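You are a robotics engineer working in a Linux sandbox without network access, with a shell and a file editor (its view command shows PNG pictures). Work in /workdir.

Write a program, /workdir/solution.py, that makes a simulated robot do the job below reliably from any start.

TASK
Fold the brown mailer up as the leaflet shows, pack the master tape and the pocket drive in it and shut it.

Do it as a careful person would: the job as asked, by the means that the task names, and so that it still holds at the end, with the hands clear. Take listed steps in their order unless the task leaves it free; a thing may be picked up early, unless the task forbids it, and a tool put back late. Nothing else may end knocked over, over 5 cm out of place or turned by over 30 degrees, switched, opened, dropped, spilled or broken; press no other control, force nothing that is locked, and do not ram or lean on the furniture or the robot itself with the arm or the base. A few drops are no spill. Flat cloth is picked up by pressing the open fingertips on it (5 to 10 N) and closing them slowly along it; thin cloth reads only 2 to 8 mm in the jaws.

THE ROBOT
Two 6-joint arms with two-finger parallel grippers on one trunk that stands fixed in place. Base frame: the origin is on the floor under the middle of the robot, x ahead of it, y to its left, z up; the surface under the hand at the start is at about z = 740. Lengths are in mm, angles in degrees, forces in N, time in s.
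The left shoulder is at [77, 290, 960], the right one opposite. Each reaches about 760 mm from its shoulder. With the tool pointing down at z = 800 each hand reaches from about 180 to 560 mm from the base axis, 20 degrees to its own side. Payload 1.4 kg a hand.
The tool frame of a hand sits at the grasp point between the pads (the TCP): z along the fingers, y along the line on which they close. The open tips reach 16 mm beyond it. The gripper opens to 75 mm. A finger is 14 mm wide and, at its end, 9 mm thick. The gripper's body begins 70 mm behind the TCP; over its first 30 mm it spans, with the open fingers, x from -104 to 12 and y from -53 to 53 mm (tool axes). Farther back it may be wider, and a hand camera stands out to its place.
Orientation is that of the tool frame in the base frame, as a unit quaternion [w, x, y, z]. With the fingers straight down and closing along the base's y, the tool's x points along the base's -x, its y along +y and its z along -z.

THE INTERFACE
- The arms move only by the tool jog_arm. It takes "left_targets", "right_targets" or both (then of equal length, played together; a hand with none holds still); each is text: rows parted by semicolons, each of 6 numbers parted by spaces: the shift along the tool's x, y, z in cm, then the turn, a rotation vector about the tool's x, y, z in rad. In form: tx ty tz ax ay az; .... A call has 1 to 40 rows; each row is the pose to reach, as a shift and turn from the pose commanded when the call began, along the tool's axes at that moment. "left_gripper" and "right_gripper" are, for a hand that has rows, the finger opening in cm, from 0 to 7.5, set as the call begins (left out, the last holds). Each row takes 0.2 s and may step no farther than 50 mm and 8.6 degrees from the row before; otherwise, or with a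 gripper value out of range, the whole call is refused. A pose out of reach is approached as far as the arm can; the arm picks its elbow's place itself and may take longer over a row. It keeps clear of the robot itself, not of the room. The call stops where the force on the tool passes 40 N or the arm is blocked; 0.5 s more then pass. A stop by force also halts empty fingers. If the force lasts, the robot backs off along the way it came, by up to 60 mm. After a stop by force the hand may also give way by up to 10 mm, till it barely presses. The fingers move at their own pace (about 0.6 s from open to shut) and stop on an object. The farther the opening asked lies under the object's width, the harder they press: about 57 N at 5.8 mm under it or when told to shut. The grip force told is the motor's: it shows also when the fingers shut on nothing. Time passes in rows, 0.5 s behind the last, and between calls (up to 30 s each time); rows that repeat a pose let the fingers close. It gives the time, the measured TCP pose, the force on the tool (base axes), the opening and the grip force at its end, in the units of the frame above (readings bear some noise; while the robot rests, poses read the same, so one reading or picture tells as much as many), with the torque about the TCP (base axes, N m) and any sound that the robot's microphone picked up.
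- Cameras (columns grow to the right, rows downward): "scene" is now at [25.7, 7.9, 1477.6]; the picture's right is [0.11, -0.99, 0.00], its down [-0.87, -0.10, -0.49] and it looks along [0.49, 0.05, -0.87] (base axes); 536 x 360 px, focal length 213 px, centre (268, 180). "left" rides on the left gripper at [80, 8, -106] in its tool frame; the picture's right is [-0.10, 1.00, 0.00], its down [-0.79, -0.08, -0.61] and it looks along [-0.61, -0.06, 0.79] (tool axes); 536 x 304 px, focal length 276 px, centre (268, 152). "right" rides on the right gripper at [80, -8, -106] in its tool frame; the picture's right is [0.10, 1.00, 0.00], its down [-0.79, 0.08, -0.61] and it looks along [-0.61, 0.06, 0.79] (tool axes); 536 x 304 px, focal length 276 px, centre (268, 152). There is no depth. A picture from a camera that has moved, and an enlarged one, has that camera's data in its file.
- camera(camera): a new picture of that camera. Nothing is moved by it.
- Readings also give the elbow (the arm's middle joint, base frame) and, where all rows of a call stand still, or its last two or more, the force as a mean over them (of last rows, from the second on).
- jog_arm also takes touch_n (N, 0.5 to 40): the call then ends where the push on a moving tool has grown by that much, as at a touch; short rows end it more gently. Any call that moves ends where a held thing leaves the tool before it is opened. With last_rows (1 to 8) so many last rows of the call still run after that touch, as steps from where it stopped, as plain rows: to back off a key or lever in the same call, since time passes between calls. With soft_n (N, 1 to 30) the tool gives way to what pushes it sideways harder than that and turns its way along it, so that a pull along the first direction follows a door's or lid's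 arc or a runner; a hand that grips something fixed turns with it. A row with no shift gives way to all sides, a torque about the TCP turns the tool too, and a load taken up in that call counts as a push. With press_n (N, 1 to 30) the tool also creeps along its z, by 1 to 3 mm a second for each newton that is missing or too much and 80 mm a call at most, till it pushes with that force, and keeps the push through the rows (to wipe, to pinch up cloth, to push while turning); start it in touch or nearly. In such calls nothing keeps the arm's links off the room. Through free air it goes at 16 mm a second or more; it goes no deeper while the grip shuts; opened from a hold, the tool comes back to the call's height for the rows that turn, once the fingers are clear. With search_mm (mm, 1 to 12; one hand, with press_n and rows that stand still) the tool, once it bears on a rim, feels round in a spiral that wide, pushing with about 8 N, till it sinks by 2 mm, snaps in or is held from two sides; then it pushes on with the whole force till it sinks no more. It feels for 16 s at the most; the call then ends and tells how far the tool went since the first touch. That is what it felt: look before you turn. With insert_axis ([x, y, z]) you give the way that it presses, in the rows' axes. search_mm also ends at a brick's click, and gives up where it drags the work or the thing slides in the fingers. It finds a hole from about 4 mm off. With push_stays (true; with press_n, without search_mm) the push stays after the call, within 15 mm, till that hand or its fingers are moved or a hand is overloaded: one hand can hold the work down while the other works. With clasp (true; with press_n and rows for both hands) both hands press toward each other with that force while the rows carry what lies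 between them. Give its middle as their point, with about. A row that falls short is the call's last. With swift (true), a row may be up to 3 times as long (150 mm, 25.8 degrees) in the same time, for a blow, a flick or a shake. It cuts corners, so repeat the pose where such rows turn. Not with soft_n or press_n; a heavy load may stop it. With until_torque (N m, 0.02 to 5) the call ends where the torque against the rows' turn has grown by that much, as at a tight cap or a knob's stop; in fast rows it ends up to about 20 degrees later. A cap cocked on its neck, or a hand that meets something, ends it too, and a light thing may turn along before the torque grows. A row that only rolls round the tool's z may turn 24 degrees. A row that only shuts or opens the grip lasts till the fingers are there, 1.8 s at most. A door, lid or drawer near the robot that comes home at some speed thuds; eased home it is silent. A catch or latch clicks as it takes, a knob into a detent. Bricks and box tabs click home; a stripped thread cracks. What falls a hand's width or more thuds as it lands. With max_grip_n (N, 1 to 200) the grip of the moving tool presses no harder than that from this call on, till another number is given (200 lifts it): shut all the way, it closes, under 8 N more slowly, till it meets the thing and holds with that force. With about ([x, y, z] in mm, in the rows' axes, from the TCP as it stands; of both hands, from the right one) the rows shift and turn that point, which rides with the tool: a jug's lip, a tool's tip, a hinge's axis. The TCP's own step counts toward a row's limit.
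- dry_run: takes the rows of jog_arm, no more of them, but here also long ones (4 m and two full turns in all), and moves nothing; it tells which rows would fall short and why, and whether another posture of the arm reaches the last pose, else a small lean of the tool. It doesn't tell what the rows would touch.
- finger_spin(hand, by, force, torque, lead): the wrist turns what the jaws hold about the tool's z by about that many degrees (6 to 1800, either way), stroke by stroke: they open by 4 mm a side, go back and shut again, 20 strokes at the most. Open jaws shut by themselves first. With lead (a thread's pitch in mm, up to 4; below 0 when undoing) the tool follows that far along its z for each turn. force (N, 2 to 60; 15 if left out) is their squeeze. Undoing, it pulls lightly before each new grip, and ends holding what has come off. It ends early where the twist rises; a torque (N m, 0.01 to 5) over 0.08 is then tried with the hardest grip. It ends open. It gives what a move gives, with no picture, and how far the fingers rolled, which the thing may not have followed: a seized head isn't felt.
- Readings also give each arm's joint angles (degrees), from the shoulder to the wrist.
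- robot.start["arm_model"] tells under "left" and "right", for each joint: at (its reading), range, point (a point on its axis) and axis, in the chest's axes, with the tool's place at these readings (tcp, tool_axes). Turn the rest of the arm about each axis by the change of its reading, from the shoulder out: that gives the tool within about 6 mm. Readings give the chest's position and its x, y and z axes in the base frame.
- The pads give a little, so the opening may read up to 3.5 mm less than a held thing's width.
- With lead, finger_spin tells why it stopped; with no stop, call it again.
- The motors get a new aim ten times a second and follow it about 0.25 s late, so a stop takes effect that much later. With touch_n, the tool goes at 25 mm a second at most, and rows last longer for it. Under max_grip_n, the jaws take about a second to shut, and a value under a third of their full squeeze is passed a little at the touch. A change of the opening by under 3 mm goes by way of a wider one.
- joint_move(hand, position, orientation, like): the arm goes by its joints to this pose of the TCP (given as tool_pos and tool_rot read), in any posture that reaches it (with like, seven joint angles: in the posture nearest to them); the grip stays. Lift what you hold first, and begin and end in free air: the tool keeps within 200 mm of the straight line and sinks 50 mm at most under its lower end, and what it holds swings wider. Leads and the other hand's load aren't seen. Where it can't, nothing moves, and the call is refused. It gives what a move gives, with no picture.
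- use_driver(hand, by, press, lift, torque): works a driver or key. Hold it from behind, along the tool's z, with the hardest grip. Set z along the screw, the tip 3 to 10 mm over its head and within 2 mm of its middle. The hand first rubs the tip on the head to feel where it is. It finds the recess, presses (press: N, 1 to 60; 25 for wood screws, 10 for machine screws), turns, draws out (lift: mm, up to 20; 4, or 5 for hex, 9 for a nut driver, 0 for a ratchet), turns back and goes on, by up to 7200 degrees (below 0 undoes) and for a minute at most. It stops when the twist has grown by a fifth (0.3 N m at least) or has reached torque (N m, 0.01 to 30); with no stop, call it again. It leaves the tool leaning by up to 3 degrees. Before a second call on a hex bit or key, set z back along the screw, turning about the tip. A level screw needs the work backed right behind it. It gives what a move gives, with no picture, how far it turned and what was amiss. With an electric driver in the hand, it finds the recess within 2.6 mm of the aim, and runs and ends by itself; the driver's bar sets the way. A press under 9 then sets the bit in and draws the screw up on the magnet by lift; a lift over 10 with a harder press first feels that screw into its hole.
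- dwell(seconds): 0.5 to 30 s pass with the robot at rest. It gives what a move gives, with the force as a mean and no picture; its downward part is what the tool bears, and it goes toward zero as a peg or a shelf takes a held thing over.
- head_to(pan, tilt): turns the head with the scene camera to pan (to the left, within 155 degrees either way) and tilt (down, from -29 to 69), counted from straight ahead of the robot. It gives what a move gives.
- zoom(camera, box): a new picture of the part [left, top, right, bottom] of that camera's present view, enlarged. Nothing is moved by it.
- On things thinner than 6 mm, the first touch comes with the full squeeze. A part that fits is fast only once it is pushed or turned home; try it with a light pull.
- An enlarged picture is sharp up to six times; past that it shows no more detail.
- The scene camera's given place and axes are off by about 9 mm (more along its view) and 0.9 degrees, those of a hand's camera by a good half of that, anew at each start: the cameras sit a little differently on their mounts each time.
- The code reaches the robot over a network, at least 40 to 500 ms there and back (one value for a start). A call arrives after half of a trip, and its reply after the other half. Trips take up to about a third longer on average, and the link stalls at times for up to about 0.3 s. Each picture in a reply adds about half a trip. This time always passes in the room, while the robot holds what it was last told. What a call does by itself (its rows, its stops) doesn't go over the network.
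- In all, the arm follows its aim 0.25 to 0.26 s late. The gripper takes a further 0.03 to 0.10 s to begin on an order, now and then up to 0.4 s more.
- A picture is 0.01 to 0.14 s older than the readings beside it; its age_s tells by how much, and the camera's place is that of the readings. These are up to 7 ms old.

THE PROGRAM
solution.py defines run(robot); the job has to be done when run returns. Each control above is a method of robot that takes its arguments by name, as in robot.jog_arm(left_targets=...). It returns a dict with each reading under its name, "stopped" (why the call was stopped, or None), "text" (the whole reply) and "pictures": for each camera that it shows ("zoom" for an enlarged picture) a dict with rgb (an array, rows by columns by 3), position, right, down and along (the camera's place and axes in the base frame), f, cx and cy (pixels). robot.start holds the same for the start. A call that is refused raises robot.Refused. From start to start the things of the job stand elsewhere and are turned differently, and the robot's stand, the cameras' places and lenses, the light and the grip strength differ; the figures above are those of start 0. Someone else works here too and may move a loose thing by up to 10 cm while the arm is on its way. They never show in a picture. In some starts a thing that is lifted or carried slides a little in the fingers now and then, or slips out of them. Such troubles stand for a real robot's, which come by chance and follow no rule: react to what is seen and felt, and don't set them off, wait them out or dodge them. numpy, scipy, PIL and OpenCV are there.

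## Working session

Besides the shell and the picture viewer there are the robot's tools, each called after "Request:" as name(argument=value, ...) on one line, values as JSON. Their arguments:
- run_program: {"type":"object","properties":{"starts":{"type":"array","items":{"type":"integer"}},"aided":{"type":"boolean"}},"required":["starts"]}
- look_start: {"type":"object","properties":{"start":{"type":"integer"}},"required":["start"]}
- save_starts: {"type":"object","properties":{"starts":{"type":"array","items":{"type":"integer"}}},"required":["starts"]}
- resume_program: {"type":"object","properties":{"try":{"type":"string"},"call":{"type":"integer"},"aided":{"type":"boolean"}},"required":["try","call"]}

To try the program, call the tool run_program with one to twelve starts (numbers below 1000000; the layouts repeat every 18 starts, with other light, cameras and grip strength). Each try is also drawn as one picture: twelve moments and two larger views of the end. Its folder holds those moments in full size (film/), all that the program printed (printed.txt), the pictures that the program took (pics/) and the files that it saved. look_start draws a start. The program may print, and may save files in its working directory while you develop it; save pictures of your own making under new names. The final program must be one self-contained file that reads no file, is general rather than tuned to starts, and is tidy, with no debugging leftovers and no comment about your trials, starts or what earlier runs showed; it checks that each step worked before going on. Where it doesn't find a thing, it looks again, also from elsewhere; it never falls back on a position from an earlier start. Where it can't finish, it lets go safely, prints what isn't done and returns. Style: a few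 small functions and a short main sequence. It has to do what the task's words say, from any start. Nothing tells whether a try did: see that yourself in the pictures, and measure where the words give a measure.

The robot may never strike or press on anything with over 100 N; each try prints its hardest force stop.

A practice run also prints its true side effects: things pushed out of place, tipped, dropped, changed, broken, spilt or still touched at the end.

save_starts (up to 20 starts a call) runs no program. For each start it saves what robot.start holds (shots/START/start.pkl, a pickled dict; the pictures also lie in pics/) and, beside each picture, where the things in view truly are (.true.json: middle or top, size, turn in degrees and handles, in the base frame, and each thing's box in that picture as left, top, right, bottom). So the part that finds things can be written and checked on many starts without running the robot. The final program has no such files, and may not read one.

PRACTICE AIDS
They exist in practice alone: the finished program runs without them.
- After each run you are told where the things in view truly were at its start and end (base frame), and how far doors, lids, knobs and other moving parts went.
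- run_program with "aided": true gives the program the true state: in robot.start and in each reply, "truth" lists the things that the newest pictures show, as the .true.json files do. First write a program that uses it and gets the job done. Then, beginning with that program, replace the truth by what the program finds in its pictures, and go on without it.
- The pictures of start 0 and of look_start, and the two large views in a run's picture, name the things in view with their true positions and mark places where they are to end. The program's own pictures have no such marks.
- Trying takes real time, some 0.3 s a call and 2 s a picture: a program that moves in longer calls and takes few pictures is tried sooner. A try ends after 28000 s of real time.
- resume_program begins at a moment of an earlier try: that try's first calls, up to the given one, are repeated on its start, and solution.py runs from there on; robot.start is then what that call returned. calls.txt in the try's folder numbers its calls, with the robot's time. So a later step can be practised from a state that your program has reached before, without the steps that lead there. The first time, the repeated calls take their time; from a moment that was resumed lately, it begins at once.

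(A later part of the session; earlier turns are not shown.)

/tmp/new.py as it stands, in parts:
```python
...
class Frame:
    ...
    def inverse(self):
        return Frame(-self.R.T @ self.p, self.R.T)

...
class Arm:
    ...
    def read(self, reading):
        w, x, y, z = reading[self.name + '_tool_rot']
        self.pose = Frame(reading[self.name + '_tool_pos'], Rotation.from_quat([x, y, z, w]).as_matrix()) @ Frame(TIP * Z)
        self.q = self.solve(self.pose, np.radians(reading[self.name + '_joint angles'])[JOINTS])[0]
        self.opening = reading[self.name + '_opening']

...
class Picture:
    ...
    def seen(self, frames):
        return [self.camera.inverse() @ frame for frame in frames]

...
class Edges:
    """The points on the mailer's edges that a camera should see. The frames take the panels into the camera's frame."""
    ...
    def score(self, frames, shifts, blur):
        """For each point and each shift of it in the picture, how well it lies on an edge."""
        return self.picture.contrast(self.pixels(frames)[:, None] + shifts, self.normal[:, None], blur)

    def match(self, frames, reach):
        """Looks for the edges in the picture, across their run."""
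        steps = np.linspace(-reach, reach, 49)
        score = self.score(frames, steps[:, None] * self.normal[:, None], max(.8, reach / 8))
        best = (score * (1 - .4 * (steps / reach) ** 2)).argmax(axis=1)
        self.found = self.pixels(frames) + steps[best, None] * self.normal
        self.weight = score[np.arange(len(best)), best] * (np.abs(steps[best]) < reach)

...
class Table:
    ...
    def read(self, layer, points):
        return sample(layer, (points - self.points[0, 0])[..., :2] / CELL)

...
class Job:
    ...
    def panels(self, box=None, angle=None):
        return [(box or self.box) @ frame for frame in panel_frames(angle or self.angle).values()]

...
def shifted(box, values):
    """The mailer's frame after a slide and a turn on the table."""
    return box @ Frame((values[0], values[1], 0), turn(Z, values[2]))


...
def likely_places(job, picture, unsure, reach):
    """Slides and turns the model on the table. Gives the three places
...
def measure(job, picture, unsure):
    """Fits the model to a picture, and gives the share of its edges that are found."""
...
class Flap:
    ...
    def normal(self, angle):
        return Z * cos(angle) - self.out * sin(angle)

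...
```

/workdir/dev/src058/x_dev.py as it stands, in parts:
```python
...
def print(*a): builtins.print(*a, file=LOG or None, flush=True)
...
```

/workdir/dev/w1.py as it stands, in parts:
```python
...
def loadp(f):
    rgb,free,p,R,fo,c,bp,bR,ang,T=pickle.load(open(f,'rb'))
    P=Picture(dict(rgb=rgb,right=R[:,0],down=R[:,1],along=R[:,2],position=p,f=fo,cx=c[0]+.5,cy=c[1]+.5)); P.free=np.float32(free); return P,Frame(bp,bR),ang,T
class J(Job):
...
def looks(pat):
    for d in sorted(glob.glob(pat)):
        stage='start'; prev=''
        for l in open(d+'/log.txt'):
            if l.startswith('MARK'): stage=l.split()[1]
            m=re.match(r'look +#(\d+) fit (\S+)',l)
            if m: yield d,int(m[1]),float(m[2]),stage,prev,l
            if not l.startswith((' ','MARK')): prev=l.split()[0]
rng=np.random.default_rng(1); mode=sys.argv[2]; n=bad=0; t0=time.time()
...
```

```bash
cd /workdir; cat >> dev/w1.py <<'E'
if mode=='merit':
  for d,k,f,stage,prev,l in looks('runs/05[3-7]_start*'):
    if prev not in('tucked',): continue
    P,box,ang,T=loadp('%s/look%03d.pkl'%(d,k)); out=[]
    L=open(d+'/log.txt').read().split('\n'); i=next(i for i,x in enumerate(L) if x+'\n'==l); h=next(x for x in L[i::-1] if x.startswith('home'))
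    for rg in (76,96),(36,68):
        j=J(P,shifted(box,rng.uniform(-1,1,3)*(2,2,1)),{**ang,'back wall':91,'tuck flap':88,'front wall':84}); s=measure(j,P,{'lid':rg})
        fr=P.seen(j.panels()); E=Edges(P,fr); E.match(fr,3); sc=E.score(fr,np.zeros((1,2)),1.)[:,0]
        out+=[(len(sc),sc.mean(),(sc-.3).sum(),j.angle['lid'])]
    print(d[5:],k,'true',T['lid']['now'],'|',' | '.join('%d %.2f %.0f l=%.0f'%o for o in out),'| d %.2f'%(out[0][1]-out[1][1]),re.search(r' l=\S+',h)[0],re.search(r'R \[[^]]*\]',h)[0],flush=True)
E
export OMP_NUM_THREADS=1 OPENBLAS_NUM_THREADS=1; python3 dev/w1.py /tmp/new.py merit | sed -E 's/ +/ /g'
```

```text
['/tmp/new.py', 'merit'] 0 of 0 in 0 s
054_start138 353 true 91.4 | 534 0.63 175 l=90 | 433 0.61 135 l=51 | d 0.02 l=91 R [ 30.2 -42.7 68.6]
054_start39 495 true 91.4 | 562 0.60 170 l=91 | 449 0.59 131 l=53 | d 0.01 l=91 R [ 35. -36.6 65.9]
054_start41 399 true 92.3 | 544 0.60 162 l=93 | 447 0.63 147 l=54 | d -0.03 l=92 R [ 32.5 -39. 68.6]
054_start43 374 true 91.4 | 579 0.62 185 l=92 | 465 0.61 146 l=54 | d 0.01 l=91 R [ 34.7 -41.7 66.3]
054_start44 382 true 91.4 | 536 0.60 163 l=91 | 419 0.64 142 l=47 | d -0.04 l=91 R [ 30.9 -39.4 68.8]
054_start45 390 true 91.4 | 556 0.63 183 l=90 | 430 0.62 139 l=53 | d 0.01 l=91 R [ 31.1 -40.9 66.6]
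054_start47 391 true 91.6 | 570 0.63 190 l=88 | 416 0.58 116 l=49 | d 0.06 l=92 R [ 33.6 -40.1 68.6]
054_start49 374 true 91.6 | 559 0.65 197 l=89 | 426 0.61 131 l=52 | d 0.05 l=92 R [ 31.5 -43.6 68.8]
054_start52 400 true 91.4 | 556 0.59 164 l=96 | 458 0.61 142 l=54 | d -0.02 l=91 R [ 34.8 -38.9 67.8]
055_start54 426 true 91.4 | 561 0.60 168 l=89 | 433 0.54 104 l=52 | d 0.06 l=91 R [ 36.7 -42.7 66.1]
055_start55 390 true 91.4 | 554 0.59 159 l=90 | 450 0.56 115 l=52 | d 0.03 l=91 R [ 35.6 -43.5 68.3]
055_start56 367 true 91.4 | 533 0.53 123 l=93 | 449 0.55 112 l=54 | d -0.02 l=91 R [ 37.3 -46.4 67.2]
055_start57 482 true 91.4 | 571 0.47 97 l=92 | 499 0.45 76 l=58 | d 0.02 l=91 R [ 38. -44.6 65.1]
055_start58 366 true 32.9 | 513 0.41 58 l=99 | 385 0.57 104 l=33 | d -0.16 l=60 R [ 24.1 -26.6 88.8]
055_start58 386 true 68.4 | 505 0.50 102 l=71 | 509 0.55 129 l=67 | d -0.05 l=91 R [ 42.1 -51.8 66.5]
055_start58 404 true 68.6 | 546 0.26 -21 l=72 | 434 0.25 -23 l=37 | d 0.01 l=74 R [ 46.7 -48.9 76.1]
055_start58 422 true 60.2 | 547 0.42 65 l=87 | 421 0.55 106 l=51 | d -0.13 l=86 R [ 42. -48.3 72.3]
055_start58 440 true 56.0 | 559 0.43 72 l=86 | 438 0.60 131 l=54 | d -0.17 l=87 R [ 41.4 -50.9 71.1]
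055_start60 371 true 91.4 | 533 0.60 158 l=89 | 398 0.57 107 l=43 | d 0.03 l=91 R [ 36.9 -44.5 66.2]
055_start64 395 true 91.4 | 557 0.57 152 l=90 | 435 0.54 106 l=53 | d 0.03 l=91 R [ 34.8 -42.9 67.8]
055_start69 438 true 91.4 | 572 0.50 117 l=90 | 466 0.50 93 l=53 | d 0.01 l=91 R [ 34. -43.2 68. ]
055_start71 380 true 91.4 | 552 0.61 172 l=90 | 456 0.60 137 l=52 | d 0.01 l=91 R [ 35.2 -49.3 67.1]
055_start75 488 true 91.4 | 574 0.45 87 l=90 | 460 0.49 89 l=46 | d -0.04 l=91 R [ 38.2 -49.9 66. ]
055_start87 424 true 94.7 | 595 0.56 152 l=94 | 454 0.58 126 l=58 | d -0.02 l=95 R [ 37.1 -48.6 67. ]
056_start144 391 true 92.4 | 531 0.53 123 l=90 | 437 0.55 111 l=54 | d -0.02 l=92 R [ 36.2 -44.7 67.3]
056_start145 376 true 91.4 | 569 0.56 146 l=93 | 439 0.59 129 l=49 | d -0.04 l=91 R [ 34.6 -49.4 68.1]
056_start146 382 true 92.0 | 561 0.59 161 l=90 | 431 0.58 119 l=53 | d 0.01 l=92 R [ 35.8 -44.1 67.1]
056_start147 509 true 91.4 | 524 0.55 133 l=90 | 417 0.57 113 l=48 | d -0.02 l=91 R [ 36.5 -42.8 65.6]
056_start149 413 true 91.4 | 539 0.53 126 l=94 | 447 0.59 129 l=53 | d -0.05 l=91 R [ 34.3 -42.3 69.1]
056_start150 384 true 91.4 | 523 0.54 127 l=92 | 448 0.53 105 l=54 | d 0.01 l=91 R [ 36.2 -49.9 65.7]
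056_start151 390 true 91.4 | 557 0.58 154 l=91 | 453 0.60 135 l=53 | d -0.02 l=91 R [ 38.2 -42.7 65.9]
056_start152 384 true 91.4 | 553 0.60 167 l=90 | 425 0.61 130 l=53 | d -0.01 l=91 R [ 35.1 -50. 68.1]
056_start153 368 true 91.4 | 539 0.53 124 l=91 | 437 0.56 116 l=54 | d -0.04 l=91 R [ 39.1 -41.3 66.6]
056_start157 365 true 91.4 | 551 0.61 170 l=89 | 430 0.55 108 l=52 | d 0.06 l=91 R [ 32.2 -44.9 68.8]
056_start159 441 true 91.4 | 569 0.49 108 l=92 | 445 0.53 104 l=54 | d -0.04 l=91 R [ 35.5 -48.5 66.8]
057_start158 420 true 91.4 | 542 0.53 124 l=91 | 433 0.56 114 l=49 | d -0.03 l=91 R [ 38.1 -49.6 66. ]
057_start162 401 true 91.4 | 554 0.61 174 l=89 | 439 0.59 129 l=52 | d 0.02 l=91 R [ 35.9 -47.9 66.3]
057_start165 513 true 91.4 | 576 0.46 93 l=92 | 466 0.50 95 l=48 | d -0.04 l=91 R [ 37.7 -45.1 65.4]
057_start166 356 true 94.0 | 565 0.59 164 l=92 | 427 0.60 128 l=56 | d -0.01 l=94 R [ 35.5 -45.4 65.2]
057_start168 377 true 91.4 | 562 0.53 128 l=93 | 467 0.54 110 l=54 | d -0.01 l=91 R [ 34.3 -46.4 65.9]
057_start169 406 true 81.7 | 532 0.61 164 l=79 | 421 0.53 95 l=50 | d 0.08 l=91 R [ 40. -49.3 66. ]
057_start172 464 true 91.4 | 511 0.66 184 l=86 | 416 0.57 113 l=50 | d 0.09 l=91 R [ 34. -41.4 68.1]
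057_start173 382 true 91.4 | 576 0.60 176 l=89 | 430 0.59 126 l=51 | d 0.01 l=91 R [ 39.2 -46.6 68. ]
057_start174 352 true 91.4 | 562 0.59 161 l=90 | 420 0.61 132 l=48 | d -0.03 l=91 R [ 35.7 -44.5 68.5]
057_start176 416 true 91.4 | 558 0.59 163 l=92 | 411 0.57 111 l=49 | d 0.02 l=91 R [ 38.2 -48.7 66.1]
057_start178 386 true 91.4 | 558 0.58 154 l=92 | 433 0.59 126 l=48 | d -0.02 l=91 R [ 32.9 -45.5 68.8]
057_start179 417 true 91.4 | 549 0.48 98 l=95 | 468 0.52 103 l=51 | d -0.04 l=91 R [ 36.1 -52.1 67.5]
```

```bash
cd /workdir; cat >> dev/w1.py <<'E'
if mode=='pre':
  rows=[]
  for d,k,f,stage,prev,l in looks('runs/05[3-7]_start*'):
    if prev not in('tucked',) or f<.6: continue
    P,box,ang,T=loadp('%s/look%03d.pkl'%(d,k)); out=[]
    for _ in range(3):
        j=J(P,shifted(box,rng.uniform(-1,1,3)*(12,18,4)),{**ang,'back wall':91,'tuck flap':88,'front wall':84,'lid':91})
        j.box=likely_places(j,P,{'lid':0},24)[0]; m={}
        for a in range(32,97,4):
            fr=P.seen(j.panels(angle={**j.angle,'lid':a})); E=Edges(P,fr)
            m[a]=(E.score(fr,np.linspace(-2,2,3)[:,None]*E.normal[:,None],1.2).max(axis=1)-.5).sum()
        out.append((max(v for a,v in m.items() if a>72)-max(v for a,v in m.items() if a<=72), max(m,key=m.get), np.abs(box.inverse()(j.box.p)).max()))
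    rows.append((T['lid']['now']>75,min(o[0] for o in out),d[5:],k,T['lid']['now'],' | '.join('%.0f l=%d e=%.0f'%o for o in out)))
  for r in sorted(rows)[:22]: print(*r[2:])
E
export OMP_NUM_THREADS=1 OPENBLAS_NUM_THREADS=1; python3 dev/w1.py /tmp/new.py pre | sed -E 's/ +/ /g'
```

```text
['/tmp/new.py', 'pre'] 0 of 0 in 0 s
055_start58 440 56.0 -53 l=52 e=2 | -55 l=52 e=2 | -56 l=52 e=1
055_start58 422 60.2 -51 l=52 e=2 | -33 l=52 e=1 | -31 l=52 e=2
055_start58 366 32.9 -29 l=36 e=2 | -29 l=40 e=2 | -40 l=36 e=2
055_start58 386 68.4 -34 l=56 e=1 | -33 l=56 e=1 | -35 l=56 e=1
055_start87 424 94.7 34 l=84 e=2 | 16 l=84 e=1 | -22 l=56 e=1
057_start166 356 94.0 -5 l=48 e=2 | 13 l=92 e=2 | 13 l=88 e=0
056_start146 382 92.0 18 l=88 e=2 | 4 l=88 e=2 | 18 l=92 e=2
056_start145 376 91.4 5 l=92 e=1 | 38 l=96 e=4 | 6 l=88 e=0
057_start179 417 91.4 21 l=96 e=2 | 28 l=96 e=3 | 5 l=88 e=0
057_start169 406 81.7 6 l=84 e=2 | 38 l=80 e=1 | 19 l=96 e=1
055_start56 367 91.4 13 l=92 e=2 | 9 l=92 e=1 | 19 l=92 e=1
057_start178 386 91.4 18 l=88 e=1 | 10 l=92 e=0 | 10 l=92 e=1
057_start158 420 91.4 28 l=92 e=2 | 11 l=88 e=1 | 27 l=88 e=1
056_start150 384 91.4 44 l=96 e=3 | 47 l=96 e=3 | 11 l=92 e=1
055_start57 482 91.4 16 l=88 e=1 | 11 l=88 e=3 | 25 l=96 e=3
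056_start144 391 92.4 32 l=92 e=2 | 12 l=92 e=2 | 18 l=92 e=1
056_start159 441 91.4 16 l=92 e=1 | 40 l=96 e=2 | 18 l=92 e=1
056_start152 384 91.4 31 l=92 e=1 | 21 l=92 e=2 | 18 l=92 e=2
056_start151 390 91.4 29 l=92 e=2 | 18 l=92 e=1 | 31 l=92 e=1
057_start168 377 91.4 36 l=96 e=3 | 34 l=88 e=1 | 20 l=92 e=2
055_start64 395 91.4 39 l=96 e=3 | 20 l=92 e=1 | 21 l=92 e=2
056_start153 368 91.4 33 l=92 e=2 | 20 l=92 e=1 | 20 l=92 e=2
```

```bash
cd /workdir; ls; cmp solution.py dev/final058.py && echo same; wc -l solution.py; ls src; diff -r src dev/src058 | head -150
```

```text
dev
loc
pics
runs
shots
solution.py
src
start0
same
1751 solution.py
a_core.py
b_model.py
c_see.py
d_table.py
m_job.py
n_step.py
o_place.py
o_things.py
p_fold.py
p_lid.py
x_dev.py
z_main.py
diff -r src/m_job.py dev/src058/m_job.py
200,202c200,201
< def likely_places(job, picture, unsure, reach):
<     """Slides and turns the model on the table. Gives the three places
<     where the panels whose angles are known suit the picture best."""
---
> def search_place(job, picture, unsure, reach):
>     """Slides and turns the model on the table till the panels whose angles are known lie on the picture."""
204c203
<     tried, best = [], []
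---
>     best = (-1,)
211,215c210,211
<         tried += [(score[i], *slides[i], yaw) for i in score.argsort()[-30:]]
<     for _, *place in sorted(tried, reverse=True):
<         if all(np.abs(np.subtract(place, other))[:2].max() > 4 for other in best):
<             best.append(place)
<     return [shifted(job.box, place) for place in best[:3]]
---
>         best = max(best, (score.max(), *slides[score.argmax()], yaw))
>     job.box = shifted(job.box, best[1:])
238c234
<     unsure, known, results = unsure or {}, (job.box, job.angle), [(0, None, None)]
---
>     unsure, known, results = unsure or {}, (job.box, job.angle), []
241,245c237,241
<         for box in likely_places(job, picture, unsure, reach):
<             job.box, job.angle = box, dict(known[1])
<             with suppress(Failed):
<                 results.append((measure(job, picture, unsure), job.box, job.angle))
<                 job.fit = results[-1][0]; looked(job, picture)
---
>         job.angle = dict(job.angle)
>         try:
>             results.append((measure(job, picture, unsure, reach), job.box, job.angle))
>             job.fit = results[-1][0]; looked(job, picture)
>         finally:
247,250c243
<             share, box, angle = max(results, key=lambda result: result[0])
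<             if share > .84:
<                 break
<         if share > .7:
---
>         if results[-1][0] > .7:
251a245
>     share, box, angle = max(results, key=lambda result: result[0])
268c262
< def measure(job, picture, unsure):
---
> def measure(job, picture, unsure, reach):
269a264
>     search_place(job, picture, unsure, reach)
diff -r src/p_lid.py dev/src058/p_lid.py
127c127
<     job.angle.update({'back wall': 91, 'lid': 91, 'tuck flap': 88})
---
>     job.angle.update({'back wall': 91, 'tuck flap': 88})
```

```bash
cd /workdir; cat src/m_job.py
```

```text
SHOULDER_PLATE = vec(20, 0, 850) + CUBE * (160, 400, 3)
HEAD_POSES = (0, 62), (0, 60), (8, 56), (-8, 66)


class Job:
    """The robot, and what it knows of the mailer."""

    def __init__(self, robot):
        self.robot = robot
        self.hands = Hands(robot)
        self.box = Frame((380, 0, 740), turn(Z, -90))  # the mailer's frame; till it is found, only a frame to move the hands in
        self.angle = dict.fromkeys(list(PANELS)[1:], 0.)
        self.items = {}  # the frame under the middle of each item
        self.table = None
        self.gripping = set()  # the hands that grip the mailer
        self.scene = None  # the latest whole picture of the scene camera
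        self.scene_mount = Frame()  # from where that camera is told to sit to where it does
        self.views = {side: [] for side in NAME}  # the hands' views of the flat blank

    def go(self, side, *way, **options):
        return self.hands.move({side: way}, self.box, **options)

    def both(self, ways, **options):
        return self.hands.move(ways, self.box, **options)

    def now(self, side):
        return self.box.inverse() @ self.hands.arm[side].true_pose()

    def scene_picture(self, around=None):
        """A picture of the whole scene, or one enlarged to show these points."""
        if around is None:
            picture = self.scene = Picture(self.hands.note(self.robot.camera(camera='scene'))['pictures']['scene'])
        else:
            pixels, size = self.scene.project(self.scene.camera.inverse()(around)), vec(536, 360)
            half = size * np.clip(((pixels.max(axis=0) - pixels.min(axis=0)) / size).max(), 1 / 6, 1) / 2
            middle = np.clip((pixels.max(axis=0) + pixels.min(axis=0)) / 2, half, size - half)
            reply = self.robot.zoom(camera='scene', box=np.r_[middle - half, middle + half].tolist())
            picture = Picture(self.hands.note(reply)['pictures']['zoom'])
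        picture.camera = picture.camera @ self.scene_mount
        picture.block([SHOULDER_PLATE, *self.hands.arm[1].parts(), *self.hands.arm[-1].parts()])
        return picture

    def hand_picture(self, side):
        arm = self.hands.arm[side]
        picture = Picture(self.hands.note(self.robot.camera(camera=arm.name))['pictures'][arm.name])
        picture.camera = arm.true_pose() @ arm.pose.inverse() @ picture.camera @ arm.mount
        picture.block(arm.fingers() + self.hands.arm[-side].parts())
        return picture

    def panels(self, box=None, angle=None):
        return [(box or self.box) @ frame for frame in panel_frames(angle or self.angle).values()]

    def close_up(self, margin=25, changes=({},)):
        """An enlarged picture of the mailer, wide enough for it with each of these changes of its angles."""
        points = np.concatenate([self.box(corners({**self.angle, **change})) for change in changes])
        return self.scene_picture((points[:, None] + CUBE * (margin, margin, 0)).reshape(-1, 3))


def shifted(box, values):
    """The mailer's frame after a slide and a turn on the table."""
    return box @ Frame((values[0], values[1], 0), turn(Z, values[2]))


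def look_for_blank(job):
    """Finds the flat blank anywhere on the table, and gives the close-up of it."""
    job.box = find_blank(job.scene_picture(), job.box.p[2])
    picture = job.close_up()
    values, edges = fit(picture, lambda v: picture.seen(job.panels(shifted(job.box, v))), np.zeros(3), vec(20, 20, 5), (14, 8, 4, 2))
    job.box = shifted(job.box, values)
    if (edges.weight > .25).mean() < .4:
        raise Failed('the flat mailer is not to be seen')
    return picture


VIEWS = [((40, -20, 130), 15, 0, 0), ((20, 0, 80), 35, 0, 0), ((40, -20, 90), 25, 0, 75),  # places and stances of a hand
         ((70, -60, 90), 0, 25, 30), ((90, -70, 80), 0, -12, -15)]


def view_blank(job, side):
    """Notes where a hand's camera truly is, by its picture of the flat blank."""
    arm, picture = job.hands.arm[side], job.hand_picture(side)
    frames = picture.seen(job.panels())
    try:
        values = vec(0, 0, 0, *aim_camera(picture, frames))
        values, edges = fit(picture, lambda v: [nudge(v) @ f for f in frames], values, vec(15, 15, 15, 5, 5, 5), (20, 14, 10, 6, 3, 2))
    except Failed:
        return
    told = arm.true_pose().inverse() @ picture.camera @ arm.mount.inverse()
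    found = (edges.weight > .25)
    say('view', side, len(found), found.mean().round(2), values)
    if found.sum() > 70 and found.mean() > .55:
        seen = job.box.inverse() @ picture.camera @ nudge(values).inverse()
        job.views[side].append((picture, arm.q - FLEX * arm.trail(), told, seen))


def calibrate(job):
    """Finds the errors of both arms' joints and of all three cameras' mounts from the views of the blank."""
    apex = vec(4.7, 39.9, 0) * [(1, 1, 1), (1, -1, 1)]
    tips = {}
    for side, views in job.views.items():
        if len(views) < 3:
            raise Failed('the %s hand does not see the mailer' % NAME[side])
        picture, _, told, _ = views[0]
        tips[side] = find_fingertips([view[0] for view in views], picture.project(told.inverse()(apex)))

    def misses(values):
        box, rows = shifted(Frame(values[3] * Z) @ job.box, values), []
        for side, own in zip(NAME, values[4:].reshape(2, -1)):
            offset, mount, shift = np.split(own, (6, 12))
            for picture, q, told, seen in job.views[side]:
                hand_by_eye = box @ seen @ (told @ nudge(mount)).inverse()
                gap = (Frame(shift) @ job.hands.arm[side].links(q + np.radians(offset))[0]).inverse() @ hand_by_eye
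                rows += [gap.p, 3 * np.degrees(rotvec(gap.R))]
            rows += list(2 * (picture.project((told @ nudge(mount)).inverse()(apex)) - tips[side]))
        return np.concatenate(rows)

    values, spread = np.zeros(34), np.r_[15, 15, 1.5, 2, [.6, .5, .6, 3, 2, 2, 4, 4, 6, .35, .35, .35, 12, 12, 5] * 2]
    for tolerance in (30, 8, 3):
        values = adjust(misses, values, spread, tolerance, .6)
    say('calibrated', values, 'rms', np.sqrt(np.mean(misses(values) ** 2)).round(2))
    for side, own in zip(NAME, values[4:].reshape(2, -1)):
        arm = job.hands.arm[side]
        arm.offset, arm.mount, arm.shift = np.radians(own[:6]), nudge(own[6:12]), own[12:]
        arm.aim = arm.true_pose()
    return shifted(Frame(values[3] * Z) @ job.box, values)


def learn_errors(job):
    """Shows the flat blank to both hands' cameras, and sets the arms and the scene camera right by it."""
    before = job.box
    stand = Frame(np.clip(job.box(MIDDLE), (320, -60, 0), (400, 110, 2000)), turn(Z, -90))
    job.views = {side: [] for side in NAME}
    for side in NAME:
        for point, *stance in VIEWS:
            job.hands.move({side: [at(vec(*point) * (side, 1, 1), hand(side, *stance))] * 3}, stand, speed=200, grip=75)
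            view_blank(job, side)
        make_way(job, side)
    make_way(job, *NAME, high=True)
    picture = look_for_blank(job)
    if before.gap(job.box)[0] > 3:
        raise Failed('the flat mailer does not lie still')
    frames, true_box = picture.seen(job.panels()), calibrate(job)
    edges = Edges(picture, frames)
    edges.match(frames, 2)
    job.box = true_box
    frames = picture.seen(job.panels())
    values = np.zeros(6)
    for tolerance in (30, 5, 1):
        values = adjust(lambda v: edges.misses([nudge(v) @ f for f in frames]), values, vec(7, 7, 10, .7, .7, .7), tolerance)
    job.scene_mount = job.scene_mount @ nudge(values).inverse()
    say('scene', values)


def round_lid(job, side, goal):
    """The way to a pose: over the top, if the lid stands in between."""
    now = job.now(side)
    low, high = np.minimum(now.p, goal.p), np.maximum(now.p, goal.p)
    between = job.angle['back wall'] > 30 and low[1] < 0 and high[1] > 90 and low[2] < 240
    return [at((*pose.p[:2], 245), pose.R) for pose in (now, goal) if between] + [at(goal.p, goal.R)]


def make_way(job, *sides, high=False):
    """Takes hands out of the scene camera's sight of the mailer, or high up, of the whole table."""
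    stand = job.box.inverse() @ Frame((380, 0, job.box.p[2]), turn(Z, -90))
    point, stance = (vec(275, -30, 330), (0, 50, 15)) if high else (vec(270, -70, 190), (20, 0, 30))
    goals = {side: Frame(point * (side, 1, 1), hand(side, *stance)) for side in sides}
    job.both({side: round_lid(job, side, stand @ goal) for side, goal in goals.items()}, speed=220)
    job.hands.recover()


def survey(job):
    """Finds the blank, learns the errors of the arms and cameras, and maps the table."""
    for pan, tilt in HEAD_POSES:
        job.hands.note(job.robot.head_to(pan=pan, tilt=tilt))
        try:
            make_way(job, *NAME, high=True)
            look_for_blank(job)
            make_way(job, *NAME)
            learn_errors(job)
            job.table = Table(job.scene_picture(), job.box)
            return
        except Failed as failure:
            print('Setback:', failure)
            report(job, 'FAILED %s' % failure)
            trouble = failure
    raise trouble


def family(names):
    """The numbers of these panels and of all that hang on them."""
    names = set(names)
    for name, panel in PANELS.items():
        if panel[0] in names:
            names.add(name)
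    return [i for i, name in enumerate(PANELS) if name in names]


def likely_places(job, picture, unsure, reach):
    """Slides and turns the model on the table. Gives the three places
    where the panels whose angles are known suit the picture best."""
    slides = np.mgrid[-reach:reach + 1:4, -reach:reach + 1:4].reshape(2, -1).T
    tried, best = [], []
    for yaw in np.arange(-(reach // 8), reach // 8 + 1) * 3:
        frames = [picture.seen(job.panels(shifted(job.box, (*slide, yaw)))) for slide in ((0, 0), (1, 0), (0, 1))]
        edges = Edges(picture, frames[0])
        edges.keep(~np.isin(edges.panel, family(unsure)))
        drift = np.stack([edges.pixels(f) - edges.pixels(frames[0]) for f in frames[1:]], axis=1)
        score = edges.score(frames[0], slides @ drift, 2.5).sum(axis=0)
        tried += [(score[i], *slides[i], yaw) for i in score.argsort()[-30:]]
    for _, *place in sorted(tried, reverse=True):
        if all(np.abs(np.subtract(place, other))[:2].max() > 4 for other in best):
            best.append(place)
    return [shifted(job.box, place) for place in best[:3]]


def guesses(name, low, high):
    """The angles to try for a crease. Those of a side flap go together: it is either latched, or has sprung back."""
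    if 'outer' not in name:
        return [{name: angle} for angle in np.arange(low, high + 1, 2 if name == 'back wall' else 4)]
    shapes = [(outer, bend, bend) for outer in range(low, high + 1, 6) for bend in range(0, outer + 25, 8)]
    return [dict(zip(side_parts(1 if 'right' in name else -1), shape)) for shape in (*shapes, (90, 90, 90))]


def search_angle(job, picture, choices, unsure):
    """Keeps the choice of angles that suits the picture best."""
    def merit(choice):
        frames = picture.seen(job.panels(angle={**job.angle, **choice}))
        edges = Edges(picture, frames)
        edges.keep(~np.isin(edges.panel, family(unsure)))
        return (edges.score(frames, np.linspace(-2, 2, 3)[:, None] * edges.normal[:, None], 1.2).max(axis=1) - .5).sum()
    job.angle.update(max(choices, key=merit))


def look(job, unsure=None):
    """Measures the mailer's place and all its angles. Unsure gives a range for those that may have changed much."""
    unsure, known, results = unsure or {}, (job.box, job.angle), [(0, None, None)]
    for reach in 24, 112:
        picture = job.close_up(reach + 20, [{name: ends[i] for name, ends in unsure.items()} for i in (0, 1)])
        for box in likely_places(job, picture, unsure, reach):
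            job.box, job.angle = box, dict(known[1])
            with suppress(Failed):
                results.append((measure(job, picture, unsure), job.box, job.angle))
                job.fit = results[-1][0]; looked(job, picture)
            job.box, job.angle = known
            share, box, angle = max(results, key=lambda result: result[0])
            if share > .84:
                break
        if share > .7:
            break
    if share < .55:
        raise Failed('the mailer is not to be made out')
    job.box, job.angle = box, angle


def look_well(job, unsure=None):
    """Looks at the mailer; if need be again, with the hands high up and the head turned."""
    for pan, tilt in HEAD_POSES[1:]:
        with suppress(Failed):
            return look(job, unsure)
        make_way(job, *NAME, high=True)
        job.hands.note(job.robot.head_to(pan=pan, tilt=tilt))
        job.scene_picture()
    look(job, unsure)


def measure(job, picture, unsure):
    """Fits the model to a picture, and gives the share of its edges that are found."""
    for i, (name, ends) in enumerate(unsure.items()):
        search_angle(job, picture, guesses(name, *ends), list(unsure)[i + 1:])
    names, start = list(job.angle), vec(*job.angle.values())

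    def frames_for(values):
        return picture.seen(job.panels(shifted(job.box, values), dict(zip(names, start + values[3:]))))
    spread = np.r_[4, 4, 2, np.where(np.abs(start) > 3, 5., 1.5)]
    values, edges = fit(picture, frames_for, np.zeros(len(spread)), spread, (8, 5, 3))
    job.box, job.angle = shifted(job.box, values), dict(zip(names, start + values[3:]))
    job.angle['front wall'] = min(job.angle['front wall'], 90)  # it never rests leaning in
    return (edges.weight > .25).mean()
```

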